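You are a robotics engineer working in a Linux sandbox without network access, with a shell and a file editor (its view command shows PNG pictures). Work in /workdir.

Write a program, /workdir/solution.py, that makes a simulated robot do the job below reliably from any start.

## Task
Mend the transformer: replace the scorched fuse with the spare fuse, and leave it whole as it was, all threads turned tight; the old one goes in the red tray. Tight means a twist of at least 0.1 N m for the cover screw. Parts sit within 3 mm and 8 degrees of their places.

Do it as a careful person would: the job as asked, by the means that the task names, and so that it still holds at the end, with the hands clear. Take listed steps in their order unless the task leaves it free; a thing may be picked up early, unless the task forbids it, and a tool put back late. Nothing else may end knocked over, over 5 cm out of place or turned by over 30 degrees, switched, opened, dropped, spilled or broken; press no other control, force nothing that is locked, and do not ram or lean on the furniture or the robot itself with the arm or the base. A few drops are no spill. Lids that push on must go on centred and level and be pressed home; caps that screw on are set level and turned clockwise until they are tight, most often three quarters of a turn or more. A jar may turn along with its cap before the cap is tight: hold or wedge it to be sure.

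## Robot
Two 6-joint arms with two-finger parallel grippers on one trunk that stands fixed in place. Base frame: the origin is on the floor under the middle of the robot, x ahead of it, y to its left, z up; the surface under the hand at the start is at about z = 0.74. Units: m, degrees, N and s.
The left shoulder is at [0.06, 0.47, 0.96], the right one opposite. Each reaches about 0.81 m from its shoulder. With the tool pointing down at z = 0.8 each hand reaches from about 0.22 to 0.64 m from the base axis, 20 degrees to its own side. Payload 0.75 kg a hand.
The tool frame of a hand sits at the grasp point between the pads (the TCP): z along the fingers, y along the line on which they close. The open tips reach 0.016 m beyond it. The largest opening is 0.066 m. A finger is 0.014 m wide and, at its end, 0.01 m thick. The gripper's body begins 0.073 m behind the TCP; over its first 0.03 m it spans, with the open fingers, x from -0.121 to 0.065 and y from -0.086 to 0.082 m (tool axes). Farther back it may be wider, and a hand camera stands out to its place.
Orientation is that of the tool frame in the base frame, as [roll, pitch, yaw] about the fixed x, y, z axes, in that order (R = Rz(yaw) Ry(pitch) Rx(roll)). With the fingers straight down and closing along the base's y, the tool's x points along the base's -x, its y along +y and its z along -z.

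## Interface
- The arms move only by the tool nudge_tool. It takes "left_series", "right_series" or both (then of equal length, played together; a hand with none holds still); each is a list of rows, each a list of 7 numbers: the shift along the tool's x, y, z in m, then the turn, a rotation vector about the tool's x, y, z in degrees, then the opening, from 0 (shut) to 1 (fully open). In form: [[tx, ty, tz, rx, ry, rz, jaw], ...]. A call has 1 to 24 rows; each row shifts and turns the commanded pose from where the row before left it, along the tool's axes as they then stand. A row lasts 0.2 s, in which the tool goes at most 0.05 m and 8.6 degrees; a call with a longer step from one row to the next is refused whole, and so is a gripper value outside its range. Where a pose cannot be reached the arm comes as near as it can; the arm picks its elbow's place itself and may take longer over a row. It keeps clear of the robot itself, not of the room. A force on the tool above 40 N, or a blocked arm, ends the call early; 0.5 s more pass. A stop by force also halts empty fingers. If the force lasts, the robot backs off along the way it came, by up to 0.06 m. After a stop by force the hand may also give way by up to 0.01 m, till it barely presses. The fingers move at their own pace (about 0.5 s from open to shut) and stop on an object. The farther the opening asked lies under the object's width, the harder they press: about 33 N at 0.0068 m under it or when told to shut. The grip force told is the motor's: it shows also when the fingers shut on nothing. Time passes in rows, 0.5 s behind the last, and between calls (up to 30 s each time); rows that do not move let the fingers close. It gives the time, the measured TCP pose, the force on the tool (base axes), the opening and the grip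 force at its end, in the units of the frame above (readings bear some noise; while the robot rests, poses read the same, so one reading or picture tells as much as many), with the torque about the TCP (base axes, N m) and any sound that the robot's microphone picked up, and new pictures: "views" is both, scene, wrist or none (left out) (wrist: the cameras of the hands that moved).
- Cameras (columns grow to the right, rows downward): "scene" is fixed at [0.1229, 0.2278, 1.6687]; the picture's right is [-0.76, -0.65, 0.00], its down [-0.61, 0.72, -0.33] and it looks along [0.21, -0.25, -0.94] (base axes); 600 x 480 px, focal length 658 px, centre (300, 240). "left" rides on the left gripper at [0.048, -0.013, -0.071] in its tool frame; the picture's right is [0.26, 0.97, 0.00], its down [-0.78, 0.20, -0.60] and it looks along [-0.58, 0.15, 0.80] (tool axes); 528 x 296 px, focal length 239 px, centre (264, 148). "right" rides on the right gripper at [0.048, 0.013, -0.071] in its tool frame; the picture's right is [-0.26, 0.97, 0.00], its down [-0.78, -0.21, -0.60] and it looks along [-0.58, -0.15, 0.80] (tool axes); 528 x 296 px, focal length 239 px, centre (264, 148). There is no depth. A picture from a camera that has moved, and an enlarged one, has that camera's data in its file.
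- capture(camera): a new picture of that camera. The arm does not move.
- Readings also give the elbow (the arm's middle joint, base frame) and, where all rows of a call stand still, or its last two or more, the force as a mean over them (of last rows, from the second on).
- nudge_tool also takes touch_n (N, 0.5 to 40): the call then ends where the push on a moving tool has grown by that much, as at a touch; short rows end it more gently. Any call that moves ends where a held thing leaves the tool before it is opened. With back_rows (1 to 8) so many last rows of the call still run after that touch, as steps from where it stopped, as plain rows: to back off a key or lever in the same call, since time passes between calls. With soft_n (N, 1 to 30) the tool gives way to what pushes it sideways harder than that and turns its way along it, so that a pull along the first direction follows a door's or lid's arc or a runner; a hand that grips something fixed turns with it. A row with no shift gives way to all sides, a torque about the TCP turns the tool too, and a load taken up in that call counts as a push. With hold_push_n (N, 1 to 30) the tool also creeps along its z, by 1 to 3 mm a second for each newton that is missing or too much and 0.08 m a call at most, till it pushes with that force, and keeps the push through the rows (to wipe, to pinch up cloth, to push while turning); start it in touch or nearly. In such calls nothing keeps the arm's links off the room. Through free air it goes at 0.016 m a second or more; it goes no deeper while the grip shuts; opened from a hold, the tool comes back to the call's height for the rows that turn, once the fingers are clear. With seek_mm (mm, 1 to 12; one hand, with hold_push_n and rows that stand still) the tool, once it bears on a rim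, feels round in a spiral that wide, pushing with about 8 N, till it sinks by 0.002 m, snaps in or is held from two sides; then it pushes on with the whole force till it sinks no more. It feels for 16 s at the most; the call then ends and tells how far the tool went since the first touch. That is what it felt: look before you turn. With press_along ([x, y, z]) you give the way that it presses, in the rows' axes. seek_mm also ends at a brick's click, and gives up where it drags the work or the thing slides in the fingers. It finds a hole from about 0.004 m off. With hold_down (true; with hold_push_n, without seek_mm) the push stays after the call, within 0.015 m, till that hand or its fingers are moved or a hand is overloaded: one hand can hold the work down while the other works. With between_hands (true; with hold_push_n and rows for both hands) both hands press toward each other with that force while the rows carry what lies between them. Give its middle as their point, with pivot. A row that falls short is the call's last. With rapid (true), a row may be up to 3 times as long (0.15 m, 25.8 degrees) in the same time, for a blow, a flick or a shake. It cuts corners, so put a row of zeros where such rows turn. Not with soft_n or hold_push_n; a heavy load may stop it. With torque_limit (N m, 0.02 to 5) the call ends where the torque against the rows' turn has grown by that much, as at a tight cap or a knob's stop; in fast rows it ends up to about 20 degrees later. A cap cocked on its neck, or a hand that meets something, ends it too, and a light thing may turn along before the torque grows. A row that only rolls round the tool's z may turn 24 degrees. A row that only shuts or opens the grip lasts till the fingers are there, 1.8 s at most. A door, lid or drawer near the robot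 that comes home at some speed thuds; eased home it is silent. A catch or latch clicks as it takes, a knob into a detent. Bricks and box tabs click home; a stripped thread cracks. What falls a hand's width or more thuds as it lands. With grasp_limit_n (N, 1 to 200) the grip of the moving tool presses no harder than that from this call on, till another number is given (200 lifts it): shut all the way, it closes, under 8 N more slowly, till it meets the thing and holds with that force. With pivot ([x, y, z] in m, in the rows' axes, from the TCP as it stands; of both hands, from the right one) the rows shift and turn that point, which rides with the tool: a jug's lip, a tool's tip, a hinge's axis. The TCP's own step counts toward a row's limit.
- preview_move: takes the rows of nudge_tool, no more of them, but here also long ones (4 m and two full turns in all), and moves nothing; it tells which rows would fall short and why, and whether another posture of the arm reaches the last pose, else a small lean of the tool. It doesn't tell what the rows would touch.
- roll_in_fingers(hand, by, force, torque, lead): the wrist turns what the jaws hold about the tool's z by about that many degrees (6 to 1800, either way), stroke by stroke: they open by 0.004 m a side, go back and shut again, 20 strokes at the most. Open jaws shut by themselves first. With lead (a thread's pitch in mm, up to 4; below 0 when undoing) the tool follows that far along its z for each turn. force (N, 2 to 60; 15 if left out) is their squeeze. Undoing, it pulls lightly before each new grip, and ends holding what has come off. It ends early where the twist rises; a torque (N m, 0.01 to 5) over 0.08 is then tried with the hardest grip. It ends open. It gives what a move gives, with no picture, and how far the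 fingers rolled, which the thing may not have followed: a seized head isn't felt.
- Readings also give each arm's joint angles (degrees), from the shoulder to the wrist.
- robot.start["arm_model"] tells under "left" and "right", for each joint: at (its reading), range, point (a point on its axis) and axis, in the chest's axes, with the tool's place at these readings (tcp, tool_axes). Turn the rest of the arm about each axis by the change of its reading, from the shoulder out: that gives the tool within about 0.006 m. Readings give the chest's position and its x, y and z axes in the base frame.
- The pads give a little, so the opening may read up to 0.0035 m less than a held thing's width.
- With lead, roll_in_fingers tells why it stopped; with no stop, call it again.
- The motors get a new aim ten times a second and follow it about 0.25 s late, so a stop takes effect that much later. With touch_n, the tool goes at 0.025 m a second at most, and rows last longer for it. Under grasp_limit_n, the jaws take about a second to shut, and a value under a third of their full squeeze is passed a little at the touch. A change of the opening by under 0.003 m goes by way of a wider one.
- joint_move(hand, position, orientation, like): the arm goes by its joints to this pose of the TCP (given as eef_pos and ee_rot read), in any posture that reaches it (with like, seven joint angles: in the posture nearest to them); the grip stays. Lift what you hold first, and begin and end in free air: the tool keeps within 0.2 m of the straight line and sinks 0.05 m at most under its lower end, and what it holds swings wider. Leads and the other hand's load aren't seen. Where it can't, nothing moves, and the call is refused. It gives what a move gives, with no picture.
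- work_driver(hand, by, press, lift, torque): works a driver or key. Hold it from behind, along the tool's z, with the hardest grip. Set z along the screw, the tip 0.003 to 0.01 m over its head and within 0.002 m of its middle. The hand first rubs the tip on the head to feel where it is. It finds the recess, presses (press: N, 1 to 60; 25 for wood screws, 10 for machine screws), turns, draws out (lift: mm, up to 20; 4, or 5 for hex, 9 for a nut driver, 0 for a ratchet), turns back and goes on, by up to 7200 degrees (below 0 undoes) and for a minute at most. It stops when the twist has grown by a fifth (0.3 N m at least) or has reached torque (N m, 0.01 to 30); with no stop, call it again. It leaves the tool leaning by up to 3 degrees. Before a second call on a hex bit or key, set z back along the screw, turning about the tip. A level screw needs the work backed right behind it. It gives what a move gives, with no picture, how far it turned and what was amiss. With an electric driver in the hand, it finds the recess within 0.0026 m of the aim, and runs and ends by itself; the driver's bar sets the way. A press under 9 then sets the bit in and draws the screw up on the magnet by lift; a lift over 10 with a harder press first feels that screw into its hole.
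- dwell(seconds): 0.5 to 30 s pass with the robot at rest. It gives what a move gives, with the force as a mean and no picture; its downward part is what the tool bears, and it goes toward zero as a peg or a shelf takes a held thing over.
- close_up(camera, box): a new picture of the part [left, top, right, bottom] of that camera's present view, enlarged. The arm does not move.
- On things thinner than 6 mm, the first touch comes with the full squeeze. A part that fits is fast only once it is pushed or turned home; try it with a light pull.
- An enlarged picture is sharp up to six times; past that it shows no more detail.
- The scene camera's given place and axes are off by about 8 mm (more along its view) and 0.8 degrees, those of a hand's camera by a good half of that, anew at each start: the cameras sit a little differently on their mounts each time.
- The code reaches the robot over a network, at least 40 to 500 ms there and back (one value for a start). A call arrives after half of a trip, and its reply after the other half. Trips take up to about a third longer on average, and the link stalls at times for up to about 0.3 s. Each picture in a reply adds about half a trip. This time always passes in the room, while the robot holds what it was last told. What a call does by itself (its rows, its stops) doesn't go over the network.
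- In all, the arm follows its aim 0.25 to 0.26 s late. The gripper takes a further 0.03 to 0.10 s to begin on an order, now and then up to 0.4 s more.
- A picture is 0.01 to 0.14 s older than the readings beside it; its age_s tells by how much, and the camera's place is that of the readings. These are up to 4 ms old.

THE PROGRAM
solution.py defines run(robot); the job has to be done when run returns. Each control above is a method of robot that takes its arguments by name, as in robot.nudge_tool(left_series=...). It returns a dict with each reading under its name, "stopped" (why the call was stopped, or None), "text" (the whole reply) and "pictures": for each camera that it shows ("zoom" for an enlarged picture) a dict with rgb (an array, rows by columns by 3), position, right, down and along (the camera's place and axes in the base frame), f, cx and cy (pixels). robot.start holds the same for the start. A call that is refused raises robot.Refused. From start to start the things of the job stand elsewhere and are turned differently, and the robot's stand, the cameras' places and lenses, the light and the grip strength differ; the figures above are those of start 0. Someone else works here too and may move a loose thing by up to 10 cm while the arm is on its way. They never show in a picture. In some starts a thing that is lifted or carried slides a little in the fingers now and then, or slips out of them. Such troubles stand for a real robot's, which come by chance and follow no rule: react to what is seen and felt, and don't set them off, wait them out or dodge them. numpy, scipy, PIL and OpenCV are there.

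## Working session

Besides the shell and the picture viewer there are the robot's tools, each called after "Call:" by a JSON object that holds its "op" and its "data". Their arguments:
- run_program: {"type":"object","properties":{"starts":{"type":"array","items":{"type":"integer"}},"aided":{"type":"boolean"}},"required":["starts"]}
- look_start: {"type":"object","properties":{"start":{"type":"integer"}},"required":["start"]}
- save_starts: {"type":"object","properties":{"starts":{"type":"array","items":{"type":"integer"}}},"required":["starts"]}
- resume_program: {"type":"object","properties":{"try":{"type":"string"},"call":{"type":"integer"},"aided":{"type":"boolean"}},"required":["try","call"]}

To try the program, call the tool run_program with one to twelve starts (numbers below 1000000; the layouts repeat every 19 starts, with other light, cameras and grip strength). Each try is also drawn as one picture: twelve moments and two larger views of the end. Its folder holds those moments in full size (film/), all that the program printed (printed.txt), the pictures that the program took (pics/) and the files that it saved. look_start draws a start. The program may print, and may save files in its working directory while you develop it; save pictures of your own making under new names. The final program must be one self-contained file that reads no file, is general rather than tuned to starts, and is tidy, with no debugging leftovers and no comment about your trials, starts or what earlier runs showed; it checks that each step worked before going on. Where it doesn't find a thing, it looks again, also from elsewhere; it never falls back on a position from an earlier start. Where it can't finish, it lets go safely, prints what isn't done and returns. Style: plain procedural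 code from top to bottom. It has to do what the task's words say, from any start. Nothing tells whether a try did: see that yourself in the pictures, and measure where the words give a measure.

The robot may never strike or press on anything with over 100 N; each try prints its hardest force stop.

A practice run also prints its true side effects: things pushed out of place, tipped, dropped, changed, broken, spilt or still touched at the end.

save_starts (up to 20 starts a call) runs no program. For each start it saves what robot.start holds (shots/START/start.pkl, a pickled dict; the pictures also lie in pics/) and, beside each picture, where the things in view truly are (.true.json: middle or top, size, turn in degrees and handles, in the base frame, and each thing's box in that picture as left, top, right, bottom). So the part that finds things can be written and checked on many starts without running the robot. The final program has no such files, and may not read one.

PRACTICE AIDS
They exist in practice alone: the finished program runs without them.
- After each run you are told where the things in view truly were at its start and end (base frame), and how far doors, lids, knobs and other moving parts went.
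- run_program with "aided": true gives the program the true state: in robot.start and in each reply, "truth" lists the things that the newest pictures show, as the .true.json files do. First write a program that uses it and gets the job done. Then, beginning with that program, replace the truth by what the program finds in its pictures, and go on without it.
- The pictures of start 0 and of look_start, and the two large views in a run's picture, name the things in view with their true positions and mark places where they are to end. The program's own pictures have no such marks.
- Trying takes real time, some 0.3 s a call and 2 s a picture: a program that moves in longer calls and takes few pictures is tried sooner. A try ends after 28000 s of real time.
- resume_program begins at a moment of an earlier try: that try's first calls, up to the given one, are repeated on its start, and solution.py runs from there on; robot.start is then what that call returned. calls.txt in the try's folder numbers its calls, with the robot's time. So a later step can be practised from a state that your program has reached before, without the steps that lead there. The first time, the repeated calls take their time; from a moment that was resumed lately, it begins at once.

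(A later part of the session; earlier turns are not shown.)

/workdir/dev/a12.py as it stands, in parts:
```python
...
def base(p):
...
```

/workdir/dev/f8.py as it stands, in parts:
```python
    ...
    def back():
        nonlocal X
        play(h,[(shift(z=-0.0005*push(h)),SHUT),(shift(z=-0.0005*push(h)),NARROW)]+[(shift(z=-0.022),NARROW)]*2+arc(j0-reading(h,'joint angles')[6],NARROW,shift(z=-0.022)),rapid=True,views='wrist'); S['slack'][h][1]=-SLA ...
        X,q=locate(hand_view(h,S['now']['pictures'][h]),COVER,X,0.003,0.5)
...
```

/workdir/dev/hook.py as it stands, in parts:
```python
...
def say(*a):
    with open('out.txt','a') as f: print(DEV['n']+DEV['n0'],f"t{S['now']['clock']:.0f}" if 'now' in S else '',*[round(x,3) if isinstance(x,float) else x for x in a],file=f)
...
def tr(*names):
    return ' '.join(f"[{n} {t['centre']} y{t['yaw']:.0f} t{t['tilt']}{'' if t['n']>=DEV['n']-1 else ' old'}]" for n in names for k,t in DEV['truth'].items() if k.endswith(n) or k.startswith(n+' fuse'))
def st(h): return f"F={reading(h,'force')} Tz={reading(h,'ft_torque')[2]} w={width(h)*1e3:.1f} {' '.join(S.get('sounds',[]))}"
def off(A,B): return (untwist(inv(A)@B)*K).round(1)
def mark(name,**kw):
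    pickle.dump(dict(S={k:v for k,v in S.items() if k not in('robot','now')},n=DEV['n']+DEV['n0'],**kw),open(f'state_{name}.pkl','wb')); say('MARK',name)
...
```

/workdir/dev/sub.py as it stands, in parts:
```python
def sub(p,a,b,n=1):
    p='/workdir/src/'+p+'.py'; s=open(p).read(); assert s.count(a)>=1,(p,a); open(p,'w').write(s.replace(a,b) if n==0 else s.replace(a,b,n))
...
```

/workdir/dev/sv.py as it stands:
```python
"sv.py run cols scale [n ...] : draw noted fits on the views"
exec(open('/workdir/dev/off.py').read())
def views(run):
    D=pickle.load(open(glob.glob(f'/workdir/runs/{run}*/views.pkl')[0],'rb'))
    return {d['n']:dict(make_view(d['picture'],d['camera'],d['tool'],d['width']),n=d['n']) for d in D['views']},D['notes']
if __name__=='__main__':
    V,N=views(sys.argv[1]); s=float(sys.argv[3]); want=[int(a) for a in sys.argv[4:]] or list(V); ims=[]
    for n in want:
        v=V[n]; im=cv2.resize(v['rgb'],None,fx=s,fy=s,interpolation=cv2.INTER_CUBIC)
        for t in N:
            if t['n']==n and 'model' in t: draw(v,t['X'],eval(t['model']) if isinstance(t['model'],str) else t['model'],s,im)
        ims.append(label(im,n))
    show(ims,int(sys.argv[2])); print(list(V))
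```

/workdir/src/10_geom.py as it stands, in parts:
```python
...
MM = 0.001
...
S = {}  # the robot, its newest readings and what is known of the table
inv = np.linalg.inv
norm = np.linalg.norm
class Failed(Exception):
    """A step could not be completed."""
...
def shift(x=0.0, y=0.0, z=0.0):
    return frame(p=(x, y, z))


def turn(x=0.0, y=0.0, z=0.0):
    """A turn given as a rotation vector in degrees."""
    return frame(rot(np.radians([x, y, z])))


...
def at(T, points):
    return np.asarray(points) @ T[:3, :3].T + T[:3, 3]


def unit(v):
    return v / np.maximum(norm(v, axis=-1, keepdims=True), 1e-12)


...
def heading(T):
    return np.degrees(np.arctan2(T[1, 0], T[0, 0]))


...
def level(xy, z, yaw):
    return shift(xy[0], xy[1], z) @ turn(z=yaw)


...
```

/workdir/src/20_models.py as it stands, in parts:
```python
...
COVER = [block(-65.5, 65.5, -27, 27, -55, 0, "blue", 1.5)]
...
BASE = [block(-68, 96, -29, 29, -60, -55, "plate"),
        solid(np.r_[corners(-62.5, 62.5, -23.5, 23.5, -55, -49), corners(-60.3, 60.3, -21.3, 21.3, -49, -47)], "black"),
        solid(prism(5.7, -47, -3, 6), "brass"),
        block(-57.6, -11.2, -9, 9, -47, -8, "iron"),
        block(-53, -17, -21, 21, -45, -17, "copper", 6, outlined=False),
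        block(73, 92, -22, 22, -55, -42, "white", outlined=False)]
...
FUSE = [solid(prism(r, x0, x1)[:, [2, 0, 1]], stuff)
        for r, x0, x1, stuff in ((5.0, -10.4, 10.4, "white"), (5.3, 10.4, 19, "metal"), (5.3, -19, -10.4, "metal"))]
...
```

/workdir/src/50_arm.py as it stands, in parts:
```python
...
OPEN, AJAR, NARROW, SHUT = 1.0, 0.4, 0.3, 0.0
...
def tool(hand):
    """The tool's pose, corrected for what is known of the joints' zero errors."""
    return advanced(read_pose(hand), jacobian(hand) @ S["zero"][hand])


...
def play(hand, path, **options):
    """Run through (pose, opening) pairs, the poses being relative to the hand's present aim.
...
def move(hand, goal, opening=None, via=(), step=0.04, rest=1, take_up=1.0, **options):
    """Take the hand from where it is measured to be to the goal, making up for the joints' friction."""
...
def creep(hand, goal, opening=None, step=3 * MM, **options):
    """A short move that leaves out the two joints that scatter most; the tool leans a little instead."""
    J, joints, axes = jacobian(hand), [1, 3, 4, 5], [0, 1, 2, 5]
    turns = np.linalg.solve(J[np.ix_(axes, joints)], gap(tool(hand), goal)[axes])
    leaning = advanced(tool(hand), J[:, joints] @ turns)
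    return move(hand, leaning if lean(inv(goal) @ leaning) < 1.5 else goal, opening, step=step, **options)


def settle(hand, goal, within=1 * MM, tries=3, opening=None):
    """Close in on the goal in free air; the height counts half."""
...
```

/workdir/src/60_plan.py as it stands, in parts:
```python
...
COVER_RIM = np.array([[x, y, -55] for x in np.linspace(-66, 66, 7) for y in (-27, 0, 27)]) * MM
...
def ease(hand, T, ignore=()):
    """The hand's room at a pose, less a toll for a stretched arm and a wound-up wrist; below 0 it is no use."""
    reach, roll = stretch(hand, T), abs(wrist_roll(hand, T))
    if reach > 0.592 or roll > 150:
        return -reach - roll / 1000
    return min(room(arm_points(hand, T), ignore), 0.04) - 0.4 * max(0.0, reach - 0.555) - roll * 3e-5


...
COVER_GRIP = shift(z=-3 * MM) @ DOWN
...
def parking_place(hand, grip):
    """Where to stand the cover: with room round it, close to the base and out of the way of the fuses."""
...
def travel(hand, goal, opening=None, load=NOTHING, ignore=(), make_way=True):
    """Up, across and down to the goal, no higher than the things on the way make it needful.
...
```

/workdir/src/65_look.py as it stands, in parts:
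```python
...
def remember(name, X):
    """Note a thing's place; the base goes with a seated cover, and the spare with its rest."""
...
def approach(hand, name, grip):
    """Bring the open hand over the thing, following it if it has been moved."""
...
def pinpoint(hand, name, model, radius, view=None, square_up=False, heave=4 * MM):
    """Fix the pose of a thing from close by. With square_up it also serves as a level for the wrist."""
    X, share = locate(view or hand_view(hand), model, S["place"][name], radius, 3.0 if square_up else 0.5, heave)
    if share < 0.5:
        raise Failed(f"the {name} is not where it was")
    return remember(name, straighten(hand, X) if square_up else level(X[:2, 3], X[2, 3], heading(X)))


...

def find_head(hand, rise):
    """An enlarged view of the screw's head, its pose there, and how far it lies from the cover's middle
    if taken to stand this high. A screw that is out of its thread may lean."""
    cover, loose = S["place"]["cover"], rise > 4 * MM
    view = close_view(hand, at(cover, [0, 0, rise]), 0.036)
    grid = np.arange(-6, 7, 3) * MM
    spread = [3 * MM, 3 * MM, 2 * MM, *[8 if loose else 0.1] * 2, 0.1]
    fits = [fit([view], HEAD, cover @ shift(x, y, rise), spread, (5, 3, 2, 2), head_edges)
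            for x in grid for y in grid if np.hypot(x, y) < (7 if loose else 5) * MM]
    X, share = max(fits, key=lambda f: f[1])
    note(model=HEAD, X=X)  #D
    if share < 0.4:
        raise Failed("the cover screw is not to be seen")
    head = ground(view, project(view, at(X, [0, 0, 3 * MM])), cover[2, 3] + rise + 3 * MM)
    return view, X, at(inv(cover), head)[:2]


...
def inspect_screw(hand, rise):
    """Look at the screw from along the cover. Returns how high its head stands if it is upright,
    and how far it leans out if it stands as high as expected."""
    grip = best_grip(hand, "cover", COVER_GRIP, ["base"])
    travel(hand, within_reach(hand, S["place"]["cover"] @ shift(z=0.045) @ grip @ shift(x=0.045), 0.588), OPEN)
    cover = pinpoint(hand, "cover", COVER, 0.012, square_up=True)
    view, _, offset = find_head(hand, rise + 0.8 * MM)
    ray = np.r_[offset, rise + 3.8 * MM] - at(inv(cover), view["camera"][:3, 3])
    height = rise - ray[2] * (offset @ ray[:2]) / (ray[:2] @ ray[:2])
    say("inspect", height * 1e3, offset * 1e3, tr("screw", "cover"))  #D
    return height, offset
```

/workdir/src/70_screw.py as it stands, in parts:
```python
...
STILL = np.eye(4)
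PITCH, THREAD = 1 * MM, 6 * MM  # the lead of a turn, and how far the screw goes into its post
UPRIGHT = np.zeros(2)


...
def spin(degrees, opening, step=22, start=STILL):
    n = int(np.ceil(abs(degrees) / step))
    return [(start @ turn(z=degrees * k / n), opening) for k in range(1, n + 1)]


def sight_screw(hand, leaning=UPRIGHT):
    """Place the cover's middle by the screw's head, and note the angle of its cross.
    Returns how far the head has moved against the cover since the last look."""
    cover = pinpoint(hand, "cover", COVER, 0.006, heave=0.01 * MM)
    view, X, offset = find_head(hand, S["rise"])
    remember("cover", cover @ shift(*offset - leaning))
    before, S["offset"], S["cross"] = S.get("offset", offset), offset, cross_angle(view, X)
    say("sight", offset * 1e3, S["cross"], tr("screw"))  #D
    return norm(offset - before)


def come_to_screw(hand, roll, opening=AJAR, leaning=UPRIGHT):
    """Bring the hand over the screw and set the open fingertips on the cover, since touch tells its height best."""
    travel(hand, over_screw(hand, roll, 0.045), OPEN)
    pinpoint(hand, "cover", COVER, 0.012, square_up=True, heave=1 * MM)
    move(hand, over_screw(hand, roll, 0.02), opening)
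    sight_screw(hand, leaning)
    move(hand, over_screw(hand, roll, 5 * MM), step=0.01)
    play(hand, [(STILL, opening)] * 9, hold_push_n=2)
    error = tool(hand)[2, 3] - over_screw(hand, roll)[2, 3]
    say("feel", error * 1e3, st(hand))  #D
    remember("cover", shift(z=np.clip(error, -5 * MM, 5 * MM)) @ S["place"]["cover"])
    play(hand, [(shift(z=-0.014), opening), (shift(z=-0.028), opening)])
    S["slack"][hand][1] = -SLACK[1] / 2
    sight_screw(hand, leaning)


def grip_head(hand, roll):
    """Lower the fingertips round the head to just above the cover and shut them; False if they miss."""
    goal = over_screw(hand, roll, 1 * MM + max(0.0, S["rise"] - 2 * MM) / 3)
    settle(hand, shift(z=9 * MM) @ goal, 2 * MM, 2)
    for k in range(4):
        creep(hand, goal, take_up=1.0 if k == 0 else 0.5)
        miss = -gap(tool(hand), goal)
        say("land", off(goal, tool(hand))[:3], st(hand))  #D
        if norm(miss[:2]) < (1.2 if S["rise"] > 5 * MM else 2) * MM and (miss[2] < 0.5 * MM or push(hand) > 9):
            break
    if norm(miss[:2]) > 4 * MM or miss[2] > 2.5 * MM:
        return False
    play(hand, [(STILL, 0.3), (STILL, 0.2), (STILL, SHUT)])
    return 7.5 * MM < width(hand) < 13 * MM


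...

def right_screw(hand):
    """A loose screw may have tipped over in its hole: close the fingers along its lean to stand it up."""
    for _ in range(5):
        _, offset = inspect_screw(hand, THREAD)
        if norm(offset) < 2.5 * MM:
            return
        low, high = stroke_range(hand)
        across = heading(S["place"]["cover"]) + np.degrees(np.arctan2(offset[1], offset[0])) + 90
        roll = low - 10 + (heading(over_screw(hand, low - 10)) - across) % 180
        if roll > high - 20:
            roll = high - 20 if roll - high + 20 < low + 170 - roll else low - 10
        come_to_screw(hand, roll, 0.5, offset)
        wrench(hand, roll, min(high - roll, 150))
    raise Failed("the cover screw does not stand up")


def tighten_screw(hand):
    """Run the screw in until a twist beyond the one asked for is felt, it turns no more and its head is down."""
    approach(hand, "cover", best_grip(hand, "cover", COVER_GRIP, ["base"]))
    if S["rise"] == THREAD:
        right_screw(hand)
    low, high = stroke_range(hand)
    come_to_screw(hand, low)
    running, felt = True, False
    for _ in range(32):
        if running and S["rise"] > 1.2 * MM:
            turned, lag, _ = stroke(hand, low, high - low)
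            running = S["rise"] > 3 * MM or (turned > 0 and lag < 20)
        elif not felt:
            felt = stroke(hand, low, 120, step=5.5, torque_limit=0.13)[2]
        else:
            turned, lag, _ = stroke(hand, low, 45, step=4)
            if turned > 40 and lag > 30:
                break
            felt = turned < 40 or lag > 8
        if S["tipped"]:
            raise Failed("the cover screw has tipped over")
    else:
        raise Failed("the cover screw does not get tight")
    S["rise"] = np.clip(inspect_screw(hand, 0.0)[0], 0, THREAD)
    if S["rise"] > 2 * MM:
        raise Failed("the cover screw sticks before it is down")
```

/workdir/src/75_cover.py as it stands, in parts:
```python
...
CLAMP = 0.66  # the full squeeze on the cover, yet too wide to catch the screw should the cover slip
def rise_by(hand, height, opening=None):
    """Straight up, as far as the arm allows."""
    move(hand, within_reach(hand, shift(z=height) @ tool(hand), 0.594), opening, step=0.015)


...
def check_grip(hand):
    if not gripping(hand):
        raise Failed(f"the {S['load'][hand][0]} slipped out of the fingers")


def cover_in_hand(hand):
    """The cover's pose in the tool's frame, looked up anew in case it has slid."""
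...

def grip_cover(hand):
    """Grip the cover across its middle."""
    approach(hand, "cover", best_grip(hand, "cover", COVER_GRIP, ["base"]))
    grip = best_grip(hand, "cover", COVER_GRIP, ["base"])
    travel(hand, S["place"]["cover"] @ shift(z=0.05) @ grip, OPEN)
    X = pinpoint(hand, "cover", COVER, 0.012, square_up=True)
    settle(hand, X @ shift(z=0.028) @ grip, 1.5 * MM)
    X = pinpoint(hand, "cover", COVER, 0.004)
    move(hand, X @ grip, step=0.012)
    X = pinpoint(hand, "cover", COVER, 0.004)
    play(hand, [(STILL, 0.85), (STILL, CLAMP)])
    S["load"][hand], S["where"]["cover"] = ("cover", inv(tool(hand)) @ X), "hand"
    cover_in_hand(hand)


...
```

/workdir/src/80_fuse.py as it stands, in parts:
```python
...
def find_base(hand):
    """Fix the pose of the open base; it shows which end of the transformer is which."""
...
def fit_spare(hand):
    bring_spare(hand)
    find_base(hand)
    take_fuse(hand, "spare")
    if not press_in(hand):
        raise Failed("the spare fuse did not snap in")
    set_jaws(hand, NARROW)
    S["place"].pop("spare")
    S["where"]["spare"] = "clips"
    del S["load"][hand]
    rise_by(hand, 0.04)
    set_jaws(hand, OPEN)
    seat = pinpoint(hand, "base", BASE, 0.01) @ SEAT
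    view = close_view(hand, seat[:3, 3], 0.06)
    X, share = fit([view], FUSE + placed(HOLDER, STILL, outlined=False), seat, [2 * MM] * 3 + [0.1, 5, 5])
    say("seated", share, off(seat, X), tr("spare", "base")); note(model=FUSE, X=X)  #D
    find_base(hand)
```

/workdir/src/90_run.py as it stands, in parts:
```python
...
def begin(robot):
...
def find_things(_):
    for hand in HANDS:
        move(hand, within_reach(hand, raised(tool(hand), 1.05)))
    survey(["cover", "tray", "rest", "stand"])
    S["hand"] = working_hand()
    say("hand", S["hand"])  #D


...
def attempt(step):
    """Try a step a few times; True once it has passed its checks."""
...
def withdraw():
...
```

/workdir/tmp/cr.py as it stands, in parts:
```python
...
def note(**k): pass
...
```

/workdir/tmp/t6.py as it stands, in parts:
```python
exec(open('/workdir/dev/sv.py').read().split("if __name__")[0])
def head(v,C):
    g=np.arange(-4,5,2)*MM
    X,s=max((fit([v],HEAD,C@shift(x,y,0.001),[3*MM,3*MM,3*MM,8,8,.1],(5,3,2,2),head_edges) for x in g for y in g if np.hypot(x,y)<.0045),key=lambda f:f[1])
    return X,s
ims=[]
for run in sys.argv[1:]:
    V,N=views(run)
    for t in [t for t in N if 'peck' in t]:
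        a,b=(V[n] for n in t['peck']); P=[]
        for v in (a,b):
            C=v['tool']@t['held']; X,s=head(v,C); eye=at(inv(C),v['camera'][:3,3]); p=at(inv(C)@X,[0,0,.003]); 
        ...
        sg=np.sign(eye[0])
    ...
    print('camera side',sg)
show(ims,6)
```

```bash
cd /workdir && python3 tmp/t6.py 035_start19 035_start2 2>&1 | head -60; cat src/60_plan*
```

```text
142 [ 0.1 -0.3] [-0.7  0.1  7.7] d [0.2 0.3 0.1] t1 dz0 b 259 -17
150 [ 1.6 -2.2] [ 1.5 -2.7  8.8] d [-0.2  0.6  0.2] t2 dz0 b 259 -17
158 [-1.9  0.2] [-1.2  0.9  5.4] d [ 0.2 -1.1  0.6] t0 dz0 b 259 -16
165 [-0.9  0.6] [-2.7 -0.5  7.8] d [-1.   1.2  1.4] t5 dz1 b 259 -16
173 [ 0.4 -2.2] [ 1.9 -2.7  9.4] d [ 0.  -0.   0.1] t1 dz-1 b 259 -16
181 [-2.   0.2] [-2.3  0.4  5.3] d [-0.3 -0.1  0.8] t0 dz0 b 258 -18
189 [1.5 0.2] [ 0.3 -0.1  7.8] d [-0.5  0.5  0.9] t1 dz1 b 257 -13
197 [ 0.5 -1. ] [ 1.2 -1.2  8.2] d [-0.5 -0.4 -2.8] t2 dz0 b 257 -13
205 [-1.8  1.3] [-3.3  1.3  7.6] d [-1.5 -0.9  0.6] t5 dz1 b 257 -13
212 [ 1.8 -0.5] [ 1.5 -0.8  9.7] d [ 0.   0.  -0.2] t2 dz0 b 257 -13
220 [ 1.7 -0.1] [ 2.1 -0.7  9.4] d [0.  0.  0.1] t2 dz0 b 257 -13
228 [-2.7 -0.6] [-2.4 -1.1  9.7] d [-0.   0.   0.1] t2 dz0 b 257 -13
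236 [ 3.1 -1.3] [ 0.4 -1.3  8.7] d [-0.1  0.   0.2] t3 dz0 b 257 -13
242 [ 0.4 -1.3] [-0.3 -1.5  9.6] d [-0.  0.  0.] t2 dz0 b 257 -13
250 [1.  0.6] [-0.8 -0.7  9. ] d [-0.  -0.   0.1] t1 dz-1 b 257 -13
257 [-2.3 -0.8] [-2.3 -0.7  9.4] d [ 0.  -0.   0.1] t2 dz-1 b 257 -13
264 [-0.8  2.1] [-0.2  2.5  7. ] d [ 0.2 -0.2  0.3] t1 dz0 b 257 -14
272 [-0.7 -0.2] [-0.5 -0.8  7.8] d [-0.5  0.2  0.8] t1 dz0 b 257 -14
280 [-1.4 -1.6] [-0.3 -1.6  8.3] d [-0.  -0.1  0.4] t1 dz0 b 258 -14
288 [-2.8  1.4] [0.3 2.7 4.8] d [-1.1 -1.2  0.4] t0 dz0 b 257 -15
296 [-0.3  2. ] [0.8 1.8 6.6] d [-1.   0.6  0.6] t0 dz0 b 257 -14
303 [1.4 0. ] [0.5 0.2 8. ] d [-0.5 -0.4  0.8] t2 dz1 b 256 -12
310 [0.8 2.3] [0.6 2.  7. ] d [-0.2  0.1  1.5] t11 dz1 b 256 -12
318 [1.8 0.9] [ 0.3 -0.1  7.8] d [ 0.1 -0.8 -0.3] t7 dz0 b 256 -12
326 [3.2 2.7] [2.5 3.  5.3] d [-0.2  0.   1.1] t0 dz0 b 256 -12
334 [-3.5 -1.7] [-3.5 -1.7 10.7] d [ 0. -0. -0.] t0 dz0 b 259 -13
camera side 1.0
155 [-0.7 -2.2] [ 0.2 -1.2  6.8] d [0.5 0.1 0.1] t0 dz0 b 300 -189
163 [ 2. -2.] [ 2.6 -3.7  8.2] d [0.2 0.2 0.2] t3 dz0 b 300 -189
171 [ 0.1 -2.3] [-0.1 -3.6  8.2] d [ 1.3 -0.4  0.1] t3 dz-1 b 300 -189
179 [ 0.6 -1.1] [-0.  -0.8  5.6] d [ 0.6 -1.4  0.4] t0 dz0 b 301 -189
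187 [-0.5 -2.5] [ 0.4 -2.7  8.3] d [ 0.3 -0.3  0.7] t0 dz0 b 299 -191
195 [-0.9  0.7] [-0.7  0.3  5. ] d [-0.8  0.8  1. ] t0 dz0 b 300 -191
203 [0.8 0.1] [-0.2  1.   5.7] d [ 0.  -0.9  0.3] t0 dz0 b 299 -191
209 [0.1 0.1] [-0.4  1.   5.8] d [ 0.3  0.4 -0.1] t0 dz0 b 299 -191
217 [-1.1 -2. ] [-1.4 -2.3  8.3] d [0.8 0.1 0.5] t2 dz0 b 299 -192
223 [1.4 0.1] [ 1.4 -0.6  7.7] d [ 0.9 -0.4  0. ] t6 dz0 b 299 -192
231 [-1.4  0.7] [-0.   0.8  7.4] d [-0.1 -1.   0.7] t6 dz0 b 299 -192
238 [0.5 0.1] [-0.1  0.6  4.6] d [ 1.2 -0.1  1.1] t0 dz1 b 299 -191
246 [-1.3  1.8] [-0.   1.9  5.6] d [ 0.3 -0.8  0.4] t0 dz0 b 298 -191
254 [ 0.1 -0.1] [ 0.8 -2.   8.1] d [1.  1.4 0.5] t3 dz0 b 298 -191
262 [ 1.2 -0.7] [ 0.3 -0.2  7. ] d [-0.4  0.1  0.1] t2 dz-1 b 298 -191
270 [1. 1.] [-0.9  1.7  5.6] d [-0.1  0.   0.4] t0 dz0 b 298 -192
278 [-2.3 -0. ] [-1.8  0.3  7.1] d [ 1.2  0.9 -0.1] t0 dz-1 b 298 -192
286 [0.2 1.4] [-2.4  1.8  5. ] d [ 0.3 -1.8  0.8] t0 dz0 b 299 -192
294 [0.9 2.6] [2.8 1.7 7.5] d [ 1.1 -0.1  1.6] t1 dz1 b 298 -191
302 [ 3.1 -1. ] [ 2.2 -1.9  8.9] d [-0.2 -0.  -0. ] t1 dz-1 b 298 -191
309 [0.5 1. ] [-0.1  1.7  4.2] d [1.9 0.3 1.4] t0 dz1 b 298 -191
315 [ 0.6 -1.5] [ 1.1 -1.5  8.4] d [-0.2  0.6  0.4] t3 dz0 b 298 -191
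321 [-2.2 -1.1] [-4.  -1.4  8. ] d [ 0.4 -0.4  1.1] t1 dz0 b 298 -191
327 [-0.2 -0.4] [ 0.6 -1.3  8.5] d [ 0.5 -0.   0.1] t1 dz0 b 298 -191
334 [-0.4  0.9] [ 1.6 -0.3  7.6] d [-0.7  1.3  0.6] t8 dz0 b 298 -191
342 [-0.8 -1.2] [ 1.5 -1.7  7.8] d [ 2.  -0.5  0.1] t9 dz0 b 298 -191
camera side -1.0
# ---------------------------------------------------------------- keeping clear of things

# Boxes round each thing, in its own frame: x from, x to, half the width, height above the table
BOXES = {"base": [(-0.068, 0.096, 0.029, 0.06)],
         "cover": [(-0.066, 0.066, 0.027, 0.062)],
         "tray": [(-0.055, 0.055, 0.04, 0.024)],
         "rest": [(-0.028, 0.063, 0.02, 0.03)],
         "stand": [(-0.04, 0.04, 0.04, 0.066), (-0.022, 0.022, 0.022, 0.215)],
         "spare": [(-0.019, 0.019, 0.006, 0.011)],
         "scorched": [(-0.019, 0.019, 0.006, 0.011)]}
OUTLINE = np.array([(-121, -25), (-121, 25), (-30, 86), (30, 86), (65, 35), (65, -35), (30, -86), (-30, -86)]) * MM
BODY = np.array([[*scale * (a + t * (b - a)), -z] for a, b in zip(OUTLINE, np.roll(OUTLINE, 1, 0)) for t in (0, 0.33, 0.67)
                 for scale, z in ((0.6, 0.073), (1, 0.073), (1, 0.12), (1, 0.17))])
FINGERS = np.vstack([finger_tip(0.026, side, length) for side in (1, -1) for length in (30, 60)])
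COVER_RIM = np.array([[x, y, -55] for x in np.linspace(-66, 66, 7) for y in (-27, 0, 27)]) * MM
NOTHING = np.zeros((0, 3))


def room(points, ignore=()):
    """The least distance from the points to the things on the table."""
    least = 1.0
    for name, X in S["place"].items():
        if name not in ignore:
            x, y, z = at(inv(level(X[:2, 3], TABLE, heading(X))), points).T
            for x0, x1, half, top in BOXES[name]:
                out = np.c_[np.maximum(x0 - x, x - x1), abs(y) - half, z - top]
                least = min(least, (norm(out.clip(0), axis=1) + out.max(1).clip(None, 0)).min())
    return least


def arm_points(hand, T, load=NOTHING):
    """Points on the gripper, on its load and under the forearm."""
    wrist, root = at(T, [0, 0, -0.2]), shoulder(hand)
    along = unit(wrist - root)
    bend = np.sqrt(max(0.0, 0.306 ** 2 - (stretch(hand, T) / 2) ** 2))
    elbow = (wrist + root) / 2 + bend * unit([0, 0, 1] - along[2] * along)
    forearm = wrist + np.linspace(0, 1, 8)[:, None] * (elbow - wrist) - [0, 0, 0.04]
    return np.r_[at(T, np.r_[BODY, FINGERS, load]), forearm]


def ease(hand, T, ignore=()):
    """The hand's room at a pose, less a toll for a stretched arm and a wound-up wrist; below 0 it is no use."""
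    reach, roll = stretch(hand, T), abs(wrist_roll(hand, T))
    if reach > 0.592 or roll > 150:
        return -reach - roll / 1000
    return min(room(arm_points(hand, T), ignore), 0.04) - 0.4 * max(0.0, reach - 0.555) - roll * 3e-5


def best_grip(hand, name, grip, ignore=()):
    """The grip (the tool's pose in the thing's frame) or its half-turned twin, whichever comes easier."""
    return max((grip, turn(z=180) @ grip), key=lambda G: ease(hand, S["place"][name] @ G, (name, *ignore)))


def fuse_grip(pitch=0):
    """Fingers across the fuse's middle; a pitch leans the wrist back along the fuse for more reach."""
    return DOWN @ turn(y=-pitch) @ shift(-pitch * 0.13 * MM, 0, -11.5 * MM)


COVER_GRIP = shift(z=-3 * MM) @ DOWN


def free_spots(hand):
    """Points in the hand's reach on the strip of table that the things stand on, and the strip's limits."""
    xs = [at(S["place"][name], [x, y, 0])[0] for name in ("base", "tray", "rest")
          for x0, x1, half, _ in BOXES[name] for x in (x0, x1) for y in (half, -half)]
    near, far = np.clip(min(xs), 0.21, 0.31), max(xs)
    grid = np.array([(x, y) for x in np.arange(near + 0.02, far - 0.02, 0.01) for y in np.arange(-0.5, 0.5, 0.015)])
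    reach = norm(grid - shoulder(hand)[:2], axis=1)
    return grid[(reach > 0.25) & (reach < 0.59)], near, far


def detour(xy):
    """A toll for a spot that is far from the base or behind the screwdriver."""
    base, stand = (S["place"][name][:2, 3] for name in ("base", "stand"))
    return 0.05 * norm(xy - base) + 0.15 * max(0.0, 0.15 - norm(np.linspace(base, xy, 8) - stand, axis=1).min())


def parking_place(hand, grip):
    """Where to stand the cover: with room round it, close to the base and out of the way of the fuses."""
    spots, near, far = free_spots(hand)
    tray, options = S["place"]["tray"][:2, 3], []
    for xy in spots:
        if room(np.array([[*xy, TABLE]]), ["cover"]) < 0.035:
            continue
        for swing in range(-90, 91, 15):
            X = level(xy, TABLE + 55 * MM, heading(S["place"]["cover"]) + swing)
            rim = at(X, COVER_RIM)
            if near - 0.005 < rim[:, 0].min() and rim[:, 0].max() < far + 0.01:
                toll = detour(xy) + 0.06 * max(0.0, 0.25 - norm(xy - tray)) + 3e-5 * abs(swing)
                options.append((min(room(rim, ["cover"]), 0.045) - toll, toll, X))
    options.sort(key=lambda option: -option[0])
    rated = [(min(score, ease(hand, X @ grip, ["cover"]) + 0.005 - toll), X) for score, toll, X in options[:1000]]
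    if not rated:
        raise Failed("there is no room to put the cover down")
    say("parking", max(r[0] for r in rated), len(options))  #D
    return max(rated, key=lambda option: option[0])[1]


def relay_place(hand, other, pitch, name):
    """Where a fuse can lie for one hand to take it upright and the other at the pitch: (ease, pose)."""
    best = (-9.0, None)
    for xy in free_spots(hand)[0]:
        toll = detour(xy) + 0.5 * max(0.0, 0.055 - room(np.array([[*xy, TABLE]]), [name]))
        if 0.04 - toll > best[0] and norm(xy - shoulder(other)[:2]) < 0.7:
            for swing in (0, 30, -30):
                X = level(xy, TABLE + 5.3 * MM, bearing(other, xy) + 180 + swing)
                score = ease(other, X @ fuse_grip(pitch), [name])
                if score - toll > best[0]:
                    score = min(score, max(ease(hand, X @ turn(z=flip) @ fuse_grip(), [name]) for flip in (0, 180)))
                    best = max(best, (score - toll, X), key=lambda option: option[0])
    return best


def release_pose(hand, held):
    """The easiest pose from which a fuse, held so, drops well inside the tray: (ease, pose)."""
    tray, options = S["place"]["tray"], []
    for x, y in [(x, y) for x in (0, -0.022, 0.022) for y in (0, -0.01, 0.01)]:
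        point = at(tray, [x, y, 6 * MM])
        for roll in (0, -30, 30, -60, 60):
            for limit in (0.56, 0.575, 0.588):
                upright = level(point[:2], point[2], bearing(hand, point) + 180 - roll) @ DOWN
                T = within_reach(hand, upright, limit - 0.01) @ shift(*-held[:3, 3])
                options.append((ease(hand, T, ["tray", "scorched"]) - 0.3 * np.hypot(x, y) - 2e-4 * lean(T), T))
    return max(options, key=lambda option: option[0])


def viewpoint(hand, point):
    """A pose from which the hand's camera sees the point beyond the shut fingers."""
    poses = [level(point[:2], point[2], bearing(hand, point) + 180 - roll) @ DOWN @ turn(y=-pitch) @ shift(0.02, 0, -0.17)
             for pitch in range(0, 46, 5) for roll in (0, -30, 30, -60, 60)]
    return max(poses, key=lambda T: ease(hand, T) - 2e-4 * lean(T))


def raised(T, z):
    return shift(z=max(0.0, z - T[2, 3])) @ T


def crossing(hand, A, B):
    """Poses from A to B, with the wrist turning the way that its range allows."""
    swing = bearing(hand, B[:3, 3]) - bearing(hand, A[:3, 3]) + wrist_roll(hand, A) - wrist_roll(hand, B)
    first, last = (gap(level(T[:2, 3], T[2, 3], heading(T)) @ DOWN, T) for T in (A, B))
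    poses = []
    for t in np.linspace(0, 1, int(max(norm(B[:3, 3] - A[:3, 3]) / 0.038, abs(swing) / 7.5)) + 2):
        p = A[:3, 3] + t * (B[:3, 3] - A[:3, 3])
        upright = level(p[:2], p[2], heading(A) + t * swing) @ DOWN
        poses.append(within_reach(hand, advanced(upright, first + t * (last - first)), 0.588))
    return poses


def travel(hand, goal, opening=None, load=NOTHING, ignore=(), make_way=True):
    """Up, across and down to the goal, no higher than the things on the way make it needful.
    The other hand is first sent out of the way."""
    if S["at work"] - {hand} and make_way:
        stand_by(HANDS[hand == "left"])
    S["at work"].add(hand)
    routes = []
    for z in np.arange(0.80, 1.03, 0.02):
        route = crossing(hand, raised(tool(hand), z), raised(goal, z))
        space = min(room(arm_points(hand, T, load), ignore) for T in route)
        routes.append((min(space, 0.025) - 0.03 * z, route))
        if space >= 0.025:
            break
    route = max(routes, key=lambda option: option[0])[1]
    say("travel", hand, goal[:3, 3], "z", min(T[2, 3] for T in route), "room", max(r[0] for r in routes) + 0.024)  #D
    if norm(route[-1][:3, 3] - goal[:3, 3]) < MM:
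        route = route[:-1]
    if move(hand, within_reach(hand, goal, 0.594), opening, via=route):
        raise Failed(f"the {hand} arm was stopped on its way: {S['now']['stopped']}")


def stand_by(hand):
    if hand in S["at work"]:
        point = np.array([0.25, 0.36 if hand == "left" else -0.36])
        travel(hand, level(point, 1.05, bearing(hand, point) + 180) @ DOWN, make_way=False)
        S["at work"].remove(hand)
```

```bash
cd /workdir && cat dev/sub.py && cat > tmp/e1.py <<'EOF'
exec(open('/workdir/dev/sub.py').read())
f='src/75_cover.py'
s=open(f).read()
i=s.index('def grip_cover(hand):')
s=s[:i]+'''def cover_grip(hand):
    """The grip that suits both the cover where it is and its place on the base."""
    return max((COVER_GRIP, turn(z=180) @ COVER_GRIP),
               key=lambda G: min(ease(hand, S["place"][name] @ G, ["cover", "base"]) for name in ("cover", "base")))


def take_cover(hand):
    """Grip the cover across its middle and lift it clear."""
    approach(hand, "cover", cover_grip(hand))
    grip = cover_grip(hand)
    travel(hand, S["place"]["cover"] @ shift(z=0.05) @ grip, OPEN)
    X = pinpoint(hand, "cover", COVER, 0.012, square_up=True)
    settle(hand, X @ shift(z=0.028) @ grip, 1.5 * MM)
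    X = pinpoint(hand, "cover", COVER, 0.004)
    move(hand, X @ grip, step=0.012)
    X = pinpoint(hand, "cover", COVER, 0.004)
    play(hand, [(STILL, 0.85), (STILL, CLAMP)])
    S["load"][hand], S["where"]["cover"] = ("cover", inv(tool(hand)) @ X), "hand"
    S.setdefault("seat height", (tool(hand) @ cover_in_hand(hand))[2, 3])
    rise_by(hand, 0.03)
    check_grip(hand)
    rise_by(hand, 0.037)
    cover_in_hand(hand)


def cover_offset(hand, X):
    """Where the middle of the held cover is, seen from the pose X."""
    check_grip(hand)
    say("offset", off(X, tool(hand) @ S["load"][hand][1]), st(hand))  #D
    return (inv(X) @ tool(hand) @ S["load"][hand][1])[:3, 3]


def carry_cover(hand, X):
    """Carry the cover over the pose X and lower it most of the way."""
    held = S["load"][hand][1]
    travel(hand, X @ shift(z=0.075) @ inv(held), load=at(held, COVER_RIM), ignore=["cover"])
    held = cover_in_hand(hand)
    settle(hand, X @ shift(z=0.064) @ inv(held), 1.5 * MM)
    for z in (0.045, 0.028, 0.016):
        stopped = move(hand, X @ shift(z=z) @ inv(held), step=0.005, touch_n=20)
        if cover_offset(hand, X)[2] > z + 5 * MM and stopped:
            raise Failed("the cover meets something on its way down")
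    cover_in_hand(hand)


def press_cover(hand, X):
    """Lower the cover until it bears; returns how high above the pose X that is."""
    play(hand, [(STILL, CLAMP)] * 10, hold_push_n=4)
    play(hand, [(STILL, CLAMP)] * 4, hold_push_n=1)
    cover_in_hand(hand)
    return cover_offset(hand, X)[2]


def release_cover(hand, where):
    X = tool(hand) @ S["load"].pop(hand)[1]
    play(hand, [(STILL, 0.85), (STILL, OPEN)])
    S["where"]["cover"] = where
    remember("cover", level(X[:2, 3], X[2, 3], heading(X)))
    rise_by(hand, 0.045)
    pinpoint(hand, "cover", COVER, 0.012)
    say("released", tr("cover", "base", "screw"))  #D


def park_cover(hand):
    spot = parking_place(hand, inv(S["load"][hand][1]))
    spot[2, 3] = S["place"]["base"][2, 3] - 5 * MM
    carry_cover(hand, spot)
    if press_cover(hand, spot) > 6 * MM:
        raise Failed("the cover cannot be put down")
    release_cover(hand, "table")


def open_transformer(hand):
    """Lift the cover, with the loose screw in it, and stand it on the table."""
    if S["where"]["cover"] != "table":
        take_cover(hand)
        park_cover(hand)


def hover(hand, X):
    """Hold the cover over the pose X with the tip of the hanging screw just clear of the post."""
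    held = S["load"][hand][1]
    for _ in range(7):
        x, y, z = cover_offset(hand, X)
        if z < 10 * MM:
            creep(hand, X @ shift(x, y, 13 * MM) @ inv(held), step=1 * MM)
        elif np.hypot(x, y) > 0.6 * MM or z > 13.5 * MM:
            creep(hand, X @ shift(z=12 * MM) @ inv(held), step=1 * MM)
        else:
            break


def screw_in_hand(hand, rise):
    """How far the screw's head lies from the middle of the held cover, if taken to stand this high."""
    return find_head(hand, rise, tool(hand) @ S["load"][hand][1])[2]


SEARCH = sorted((np.array([x, y]) * 2.5 * MM for x in range(-2, 3) for y in range(-2, 3)), key=lambda d: norm(d * [1.1, 1]))


def seat_cover(hand, X):
    """Lower the cover so that it slides over the base and the screw's tip drops into the post.
    A tip that lands beside the bore makes the screw lean toward it; then the cover is raised for another go."""
    misses = 0
    for _ in range(20):
        aim = X @ shift(*SEARCH[misses])
        hover(hand, aim)
        hanging = screw_in_hand(hand, 0.0)
        for depth in (4.5, 3):
            creep(hand, aim @ shift(z=depth * MM) @ inv(S["load"][hand][1]), step=1 * MM)
            if cover_offset(hand, X)[2] < 4.5 * MM:
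                break
        cover_in_hand(hand)
        x, y, z = cover_offset(hand, X)
        if z > 5.5 * MM:
            misses += 1
            continue
        leaning = screw_in_hand(hand, THREAD - z) - hanging
        say("peck", leaning * 1e3, tr("screw", "cover", "base"))  #D
        if norm(leaning) < 2.5 * MM:
            z = press_cover(hand, X)
            leaning = screw_in_hand(hand, THREAD) - hanging
            say("down", leaning * 1e3, tr("screw", "cover", "base"))  #D
            if abs(z) > 3 * MM:
                raise Failed("the cover does not go down over the base")
            if norm(leaning) < 3 * MM:
                return
        X, misses = X @ shift(x, y) @ shift(*unit(leaning) * 0.8 * MM), 0
    raise Failed("the cover screw does not find its post")


def close_transformer(hand):
    """Put the cover back. The base is measured from the posture in which the hand will set the cover on it."""
    open_transformer(hand)
    find_base(hand)
    for height in (0.045, 0.03):
        travel(hand, S["place"]["base"] @ shift(z=height) @ cover_grip(hand), OPEN)
        X = pinpoint(hand, "base", BASE, 0.006, square_up=True)
    X, zero = level(X[:2, 3], S["seat height"], heading(X)), S["zero"][hand].copy()
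    say("seat", X[:3, 3] * 1e3, S["place"]["base"][2, 3] * 1e3, tr("base"))  #D
    take_cover(hand)
    S["zero"][hand] = zero
    carry_cover(hand, X)
    seat_cover(hand, X)
    release_cover(hand, "base")
    S["rise"] = THREAD
'''
open(f,'w').write(s)
sub('src/65_look.py','''def find_head(hand, rise):''','''def find_head(hand, rise, cover):''')
sub('src/65_look.py','''    cover, loose = S["place"]["cover"], rise > 4 * MM
''','''    loose = rise > 4 * MM or hand in S["load"]
''')
sub('src/65_look.py','find_head(hand, rise + 0.8 * MM)','find_head(hand, rise + 0.8 * MM, cover)')
sub('src/70_screw.py','find_head(hand, S["rise"])','find_head(hand, S["rise"], cover)')
sub('src/70_screw.py','def sight_screw(hand, leaning=UPRIGHT):','def sight_screw(hand):')
sub('src/70_screw.py','shift(*offset - leaning)','shift(*offset)')
sub('src/70_screw.py','UPRIGHT = np.zeros(2)\n','')
sub('src/70_screw.py','def come_to_screw(hand, roll, opening=AJAR, leaning=UPRIGHT):','def come_to_screw(hand, roll):')
s=open('src/70_screw.py').read()
i,j=s.index('def come_to_screw'),s.index('def grip_head')
s=s[:i]+s[i:j].replace('opening)','AJAR)').replace(', leaning)',')')+s[j:]
i,j=s.index('def right_screw'),s.index('def tighten_screw')
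s=s[:i]+s[j:]
s=s.replace('''    if S["rise"] == THREAD:
        right_screw(hand)
''','''    if S["rise"] == THREAD and norm(inspect_screw(hand, THREAD)[1]) > 2.5 * MM:
        close_transformer(hand)
''')
open('src/70_screw.py','w').write(s)
sub('src/80_fuse.py','''note(model=FUSE, X=X)  #D
    find_base(hand)
''','''note(model=FUSE, X=X)  #D
''')
EOF
python3 tmp/e1.py && cat > dev/g6.py <<'EOF'
@spied
def run(robot):
    begin(robot); find_things(None); hand=S['hand']; attempt(loosen_screw); attempt(open_transformer)
    for k in range(3):
        mark('close'); attempt(close_transformer)
    mark('tighten'); attempt(tighten_screw); say('END',tr('cover','screw','base')); withdraw()
EOF
./mk.sh dev/g6.py; cat dev/lg.sh
```

```text
def sub(p,a,b,n=1):
    p='/workdir/src/'+p+'.py'; s=open(p).read(); assert s.count(a)>=1,(p,a); open(p,'w').write(s.replace(a,b) if n==0 else s.replace(a,b,n))
def cut(p,a,b,new):
    p='/workdir/src/'+p+'.py'; s=open(p).read(); i=s.index(a); j=s.index(b,i+1) if b else len(s); open(p,'w').write(s[:i]+new+s[j:])
#!/bin/bash
# lg.sh run [grep pattern]
f=$(ls -d /workdir/runs/$1*/ | head -1)out.txt
grep -E "${2:-.}" $f | sed -E 's/ t0\]/]/g; s/ +/ /g; s/\[ /[/g; s/ \]/]/g; s/np.(float|int)64//g; s/STOPPED stopped in row/STOP/; s/; the commanded pose is now the measured one//; s/\(the readings are from after the stop\)//; s/([ \[-])0\./\1./g' | cut -c1-${3:-200}Traceback (most recent call last):
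  File "/workdir/tmp/e1.py", line 153, in <module>
    sub('src/65_look.py','''def find_head(hand, rise):''','''def find_head(hand, rise, cover):''')
    ~~~^^^^^^^^^^^^^^^^^^^^^^^^^^^^^^^^^^^^^^^^^^^^^^^^^^^^^^^^^^^^^^^^^^^^^^^^^^^^^^^^^^^^^^^^^^^
  File "<string>", line 2, in sub
FileNotFoundError: [Errno 2] No such file or directory: '/workdir/src/src/65_look.py.py'
cat: dev/g6.py: No such file or directory
```

Call:
{"op": "run_program", "data": {"starts": [19,2,4], "aided": true}}

```text
start 19: the program crashed; ended at 409 s after 266 calls; force stops 0; side effects: trafo cover is still touched; picture: runs/036_start19/film.png
truly, at the start (base frame, m): transformer base middle [0.259, -0.012, 0.768], turned -103.0 degrees; blue transformer cover middle [0.262, 0.002, 0.772], turned -103.0 degrees; spare fuse middle [0.212, 0.216, 0.764], turned -86.0 degrees; cover screw middle [0.262, 0.002, 0.796], turned -103.0 degrees; red tray top [0.369, -0.012, 0.744], turned 95.0 degrees; orange screwdriver middle [0.416, -0.214, 0.85], turned -70.0 degrees; wooden tool stand middle [0.414, -0.21, 0.773], turned -65.0 degrees; red tray middle [0.369, -0.012, 0.752], turned 95.0 degrees; wooden fuse rest middle [0.214, 0.198, 0.751], turned -86.0 degrees; transformer leaflet middle [0.616, 0.048, 0.873], turned -91.0 degrees
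truly, at the end (base frame, m): transformer base middle [0.261, -0.02, 0.768], turned -103.0 degrees; blue transformer cover middle [0.265, -0.009, 0.784], turned -102.0 degrees; spare fuse middle [0.256, -0.044, 0.772], turned -103.0 degrees; cover screw middle [0.266, -0.01, 0.807], turned 2.0 degrees; scorched fuse middle [0.374, -0.019, 0.749], turned -29.0 degrees; red tray top [0.369, -0.012, 0.744], turned 95.0 degrees; red tray middle [0.369, -0.012, 0.752], turned 95.0 degrees; wooden tool stand middle [0.414, -0.21, 0.773], turned -65.0 degrees; orange screwdriver middle [0.416, -0.214, 0.85], turned -70.0 degrees; transformer leaflet middle [0.616, 0.048, 0.873], turned -91.0 degrees
Traceback (most recent call last):
  File "solution.py", line 1626, in run
    if not attempt(step):
           ~~~~~~~^^^^^^
  File "solution.py", line 1596, in attempt
    step(S.get("hand"))
    ~~~~^^^^^^^^^^^^^^^
  File "solution.py", line 1312, in close_transformer
    seat_cover(hand, X)
    ~~~~~~~~~~^^^^^^^^^
  File "solution.py", line 1276, in seat_cover
    hanging = screw_in_hand(hand, 0.0)
  File "solution.py", line 1263, in screw_in_hand
    return find_head(hand, rise, tool(hand) @ S["load"][hand][1])[2]
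           ~~~~~~~~~^^^^^^^^^^^^^^^^^^^^^^^^^^^^^^^^^^^^^^^^^^^^^
TypeError: find_head() takes 2 positional arguments but 3 were given

start 2: the program crashed; ended at 537 s after 332 calls; force stops 0; side effects: trafo cover is still touched; picture: runs/036_start2/film.png
truly, at the start (base frame, m): transformer base middle [0.3, -0.183, 0.768], turned -86.0 degrees; blue transformer cover middle [0.299, -0.169, 0.772], turned -86.0 degrees; spare fuse middle [0.225, 0.092, 0.764], turned -90.0 degrees; cover screw middle [0.299, -0.169, 0.796], turned -86.0 degrees; red tray top [0.357, -0.023, 0.744], turned -18.0 degrees; red tray middle [0.357, -0.023, 0.752], turned -18.0 degrees; orange screwdriver middle [0.432, -0.26, 0.85], turned -77.0 degrees; wooden fuse rest middle [0.225, 0.074, 0.751], turned -90.0 degrees; wooden tool stand middle [0.431, -0.255, 0.773], turned -71.0 degrees; transformer leaflet middle [0.662, -0.046, 0.873], turned -88.0 degrees
truly, at the end (base frame, m): transformer base middle [0.299, -0.192, 0.768], turned -86.0 degrees; blue transformer cover middle [0.298, -0.177, 0.783], turned -86.0 degrees; spare fuse middle [0.301, -0.215, 0.772], turned -86.0 degrees; cover screw middle [0.298, -0.176, 0.807], turned 129.0 degrees; scorched fuse middle [0.357, -0.019, 0.749], turned -126.0 degrees; red tray top [0.357, -0.023, 0.744], turned -18.0 degrees; wooden tool stand middle [0.431, -0.255, 0.773], turned -71.0 degrees; orange screwdriver middle [0.432, -0.26, 0.85], turned -77.0 degrees; red tray middle [0.357, -0.023, 0.752], turned -18.0 degrees; wooden fuse rest middle [0.225, 0.074, 0.751], turned -90.0 degrees; transformer leaflet middle [0.662, -0.046, 0.873], turned -88.0 degrees; cream cord switch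 middle [0.42, 0.6, 0.748], turned -20.0 degrees
fit_spare: the spare is not where it was
fit_spare: the spare is not where it was
fit_spare: the spare is not where it was
Traceback (most recent call last):
  File "solution.py", line 1626, in run
    if not attempt(step):
           ~~~~~~~^^^^^^
  File "solution.py", line 1596, in attempt
    step(S.get("hand"))
    ~~~~^^^^^^^^^^^^^^^
  File "solution.py", line 1312, in close_transformer
    seat_cover(hand, X)
    ~~~~~~~~~~^^^^^^^^^
  File "solution.py", line 1276, in seat_cover
    hanging = screw_in_hand(hand, 0.0)
  File "solution.py", line 1263, in screw_in_hand
    return find_head(hand, rise, tool(hand) @ S["load"][hand][1])[2]
           ~~~~~~~~~^^^^^^^^^^^^^^^^^^^^^^^^^^^^^^^^^^^^^^^^^^^^^
TypeError: find_head() takes 2 positional arguments but 3 were given

start 4: the program crashed; ended at 475 s after 336 calls; force stops 0; side effects: trafo cover is still touched; picture: runs/036_start4/film.png
truly, at the start (base frame, m): transformer base middle [0.333, -0.075, 0.768], turned -119.0 degrees; blue transformer cover middle [0.34, -0.063, 0.772], turned -119.0 degrees; spare fuse middle [0.277, 0.166, 0.764], turned -92.0 degrees; cover screw middle [0.34, -0.063, 0.796], turned -119.0 degrees; red tray top [0.44, 0.13, 0.744], turned -90.0 degrees; wooden fuse rest middle [0.277, 0.148, 0.751], turned -92.0 degrees; orange screwdriver middle [0.452, -0.318, 0.85], turned -123.0 degrees; red tray middle [0.44, 0.13, 0.752], turned -90.0 degrees; wooden tool stand middle [0.455, -0.314, 0.773], turned -117.0 degrees
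truly, at the end (base frame, m): transformer base middle [0.33, -0.073, 0.768], turned -119.0 degrees; blue transformer cover middle [0.337, -0.063, 0.785], turned -119.0 degrees; spare fuse middle [0.319, -0.093, 0.772], turned 61.0 degrees; cover screw middle [0.338, -0.062, 0.808], turned -23.0 degrees; scorched fuse middle [0.451, 0.117, 0.749], turned -126.0 degrees; red tray top [0.44, 0.13, 0.744], turned -90.0 degrees; red tray middle [0.44, 0.13, 0.752], turned -90.0 degrees; wooden fuse rest middle [0.277, 0.148, 0.751], turned -92.0 degrees; wooden tool stand middle [0.455, -0.314, 0.773], turned -117.0 degrees; transformer leaflet middle [0.71, -0.021, 0.873], turned -105.0 degrees
fit_spare: the spare fuse did not snap in
Traceback (most recent call last):
  File "solution.py", line 1626, in run
    if not attempt(step):
           ~~~~~~~^^^^^^
  File "solution.py", line 1596, in attempt
    step(S.get("hand"))
    ~~~~^^^^^^^^^^^^^^^
  File "solution.py", line 1312, in close_transformer
    seat_cover(hand, X)
    ~~~~~~~~~~^^^^^^^^^
  File "solution.py", line 1276, in seat_cover
    hanging = screw_in_hand(hand, 0.0)
  File "solution.py", line 1263, in screw_in_hand
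    return find_head(hand, rise, tool(hand) @ S["load"][hand][1])[2]
           ~~~~~~~~~^^^^^^^^^^^^^^^^^^^^^^^^^^^^^^^^^^^^^^^^^^^^^
TypeError: find_head() takes 2 positional arguments but 3 were given
```

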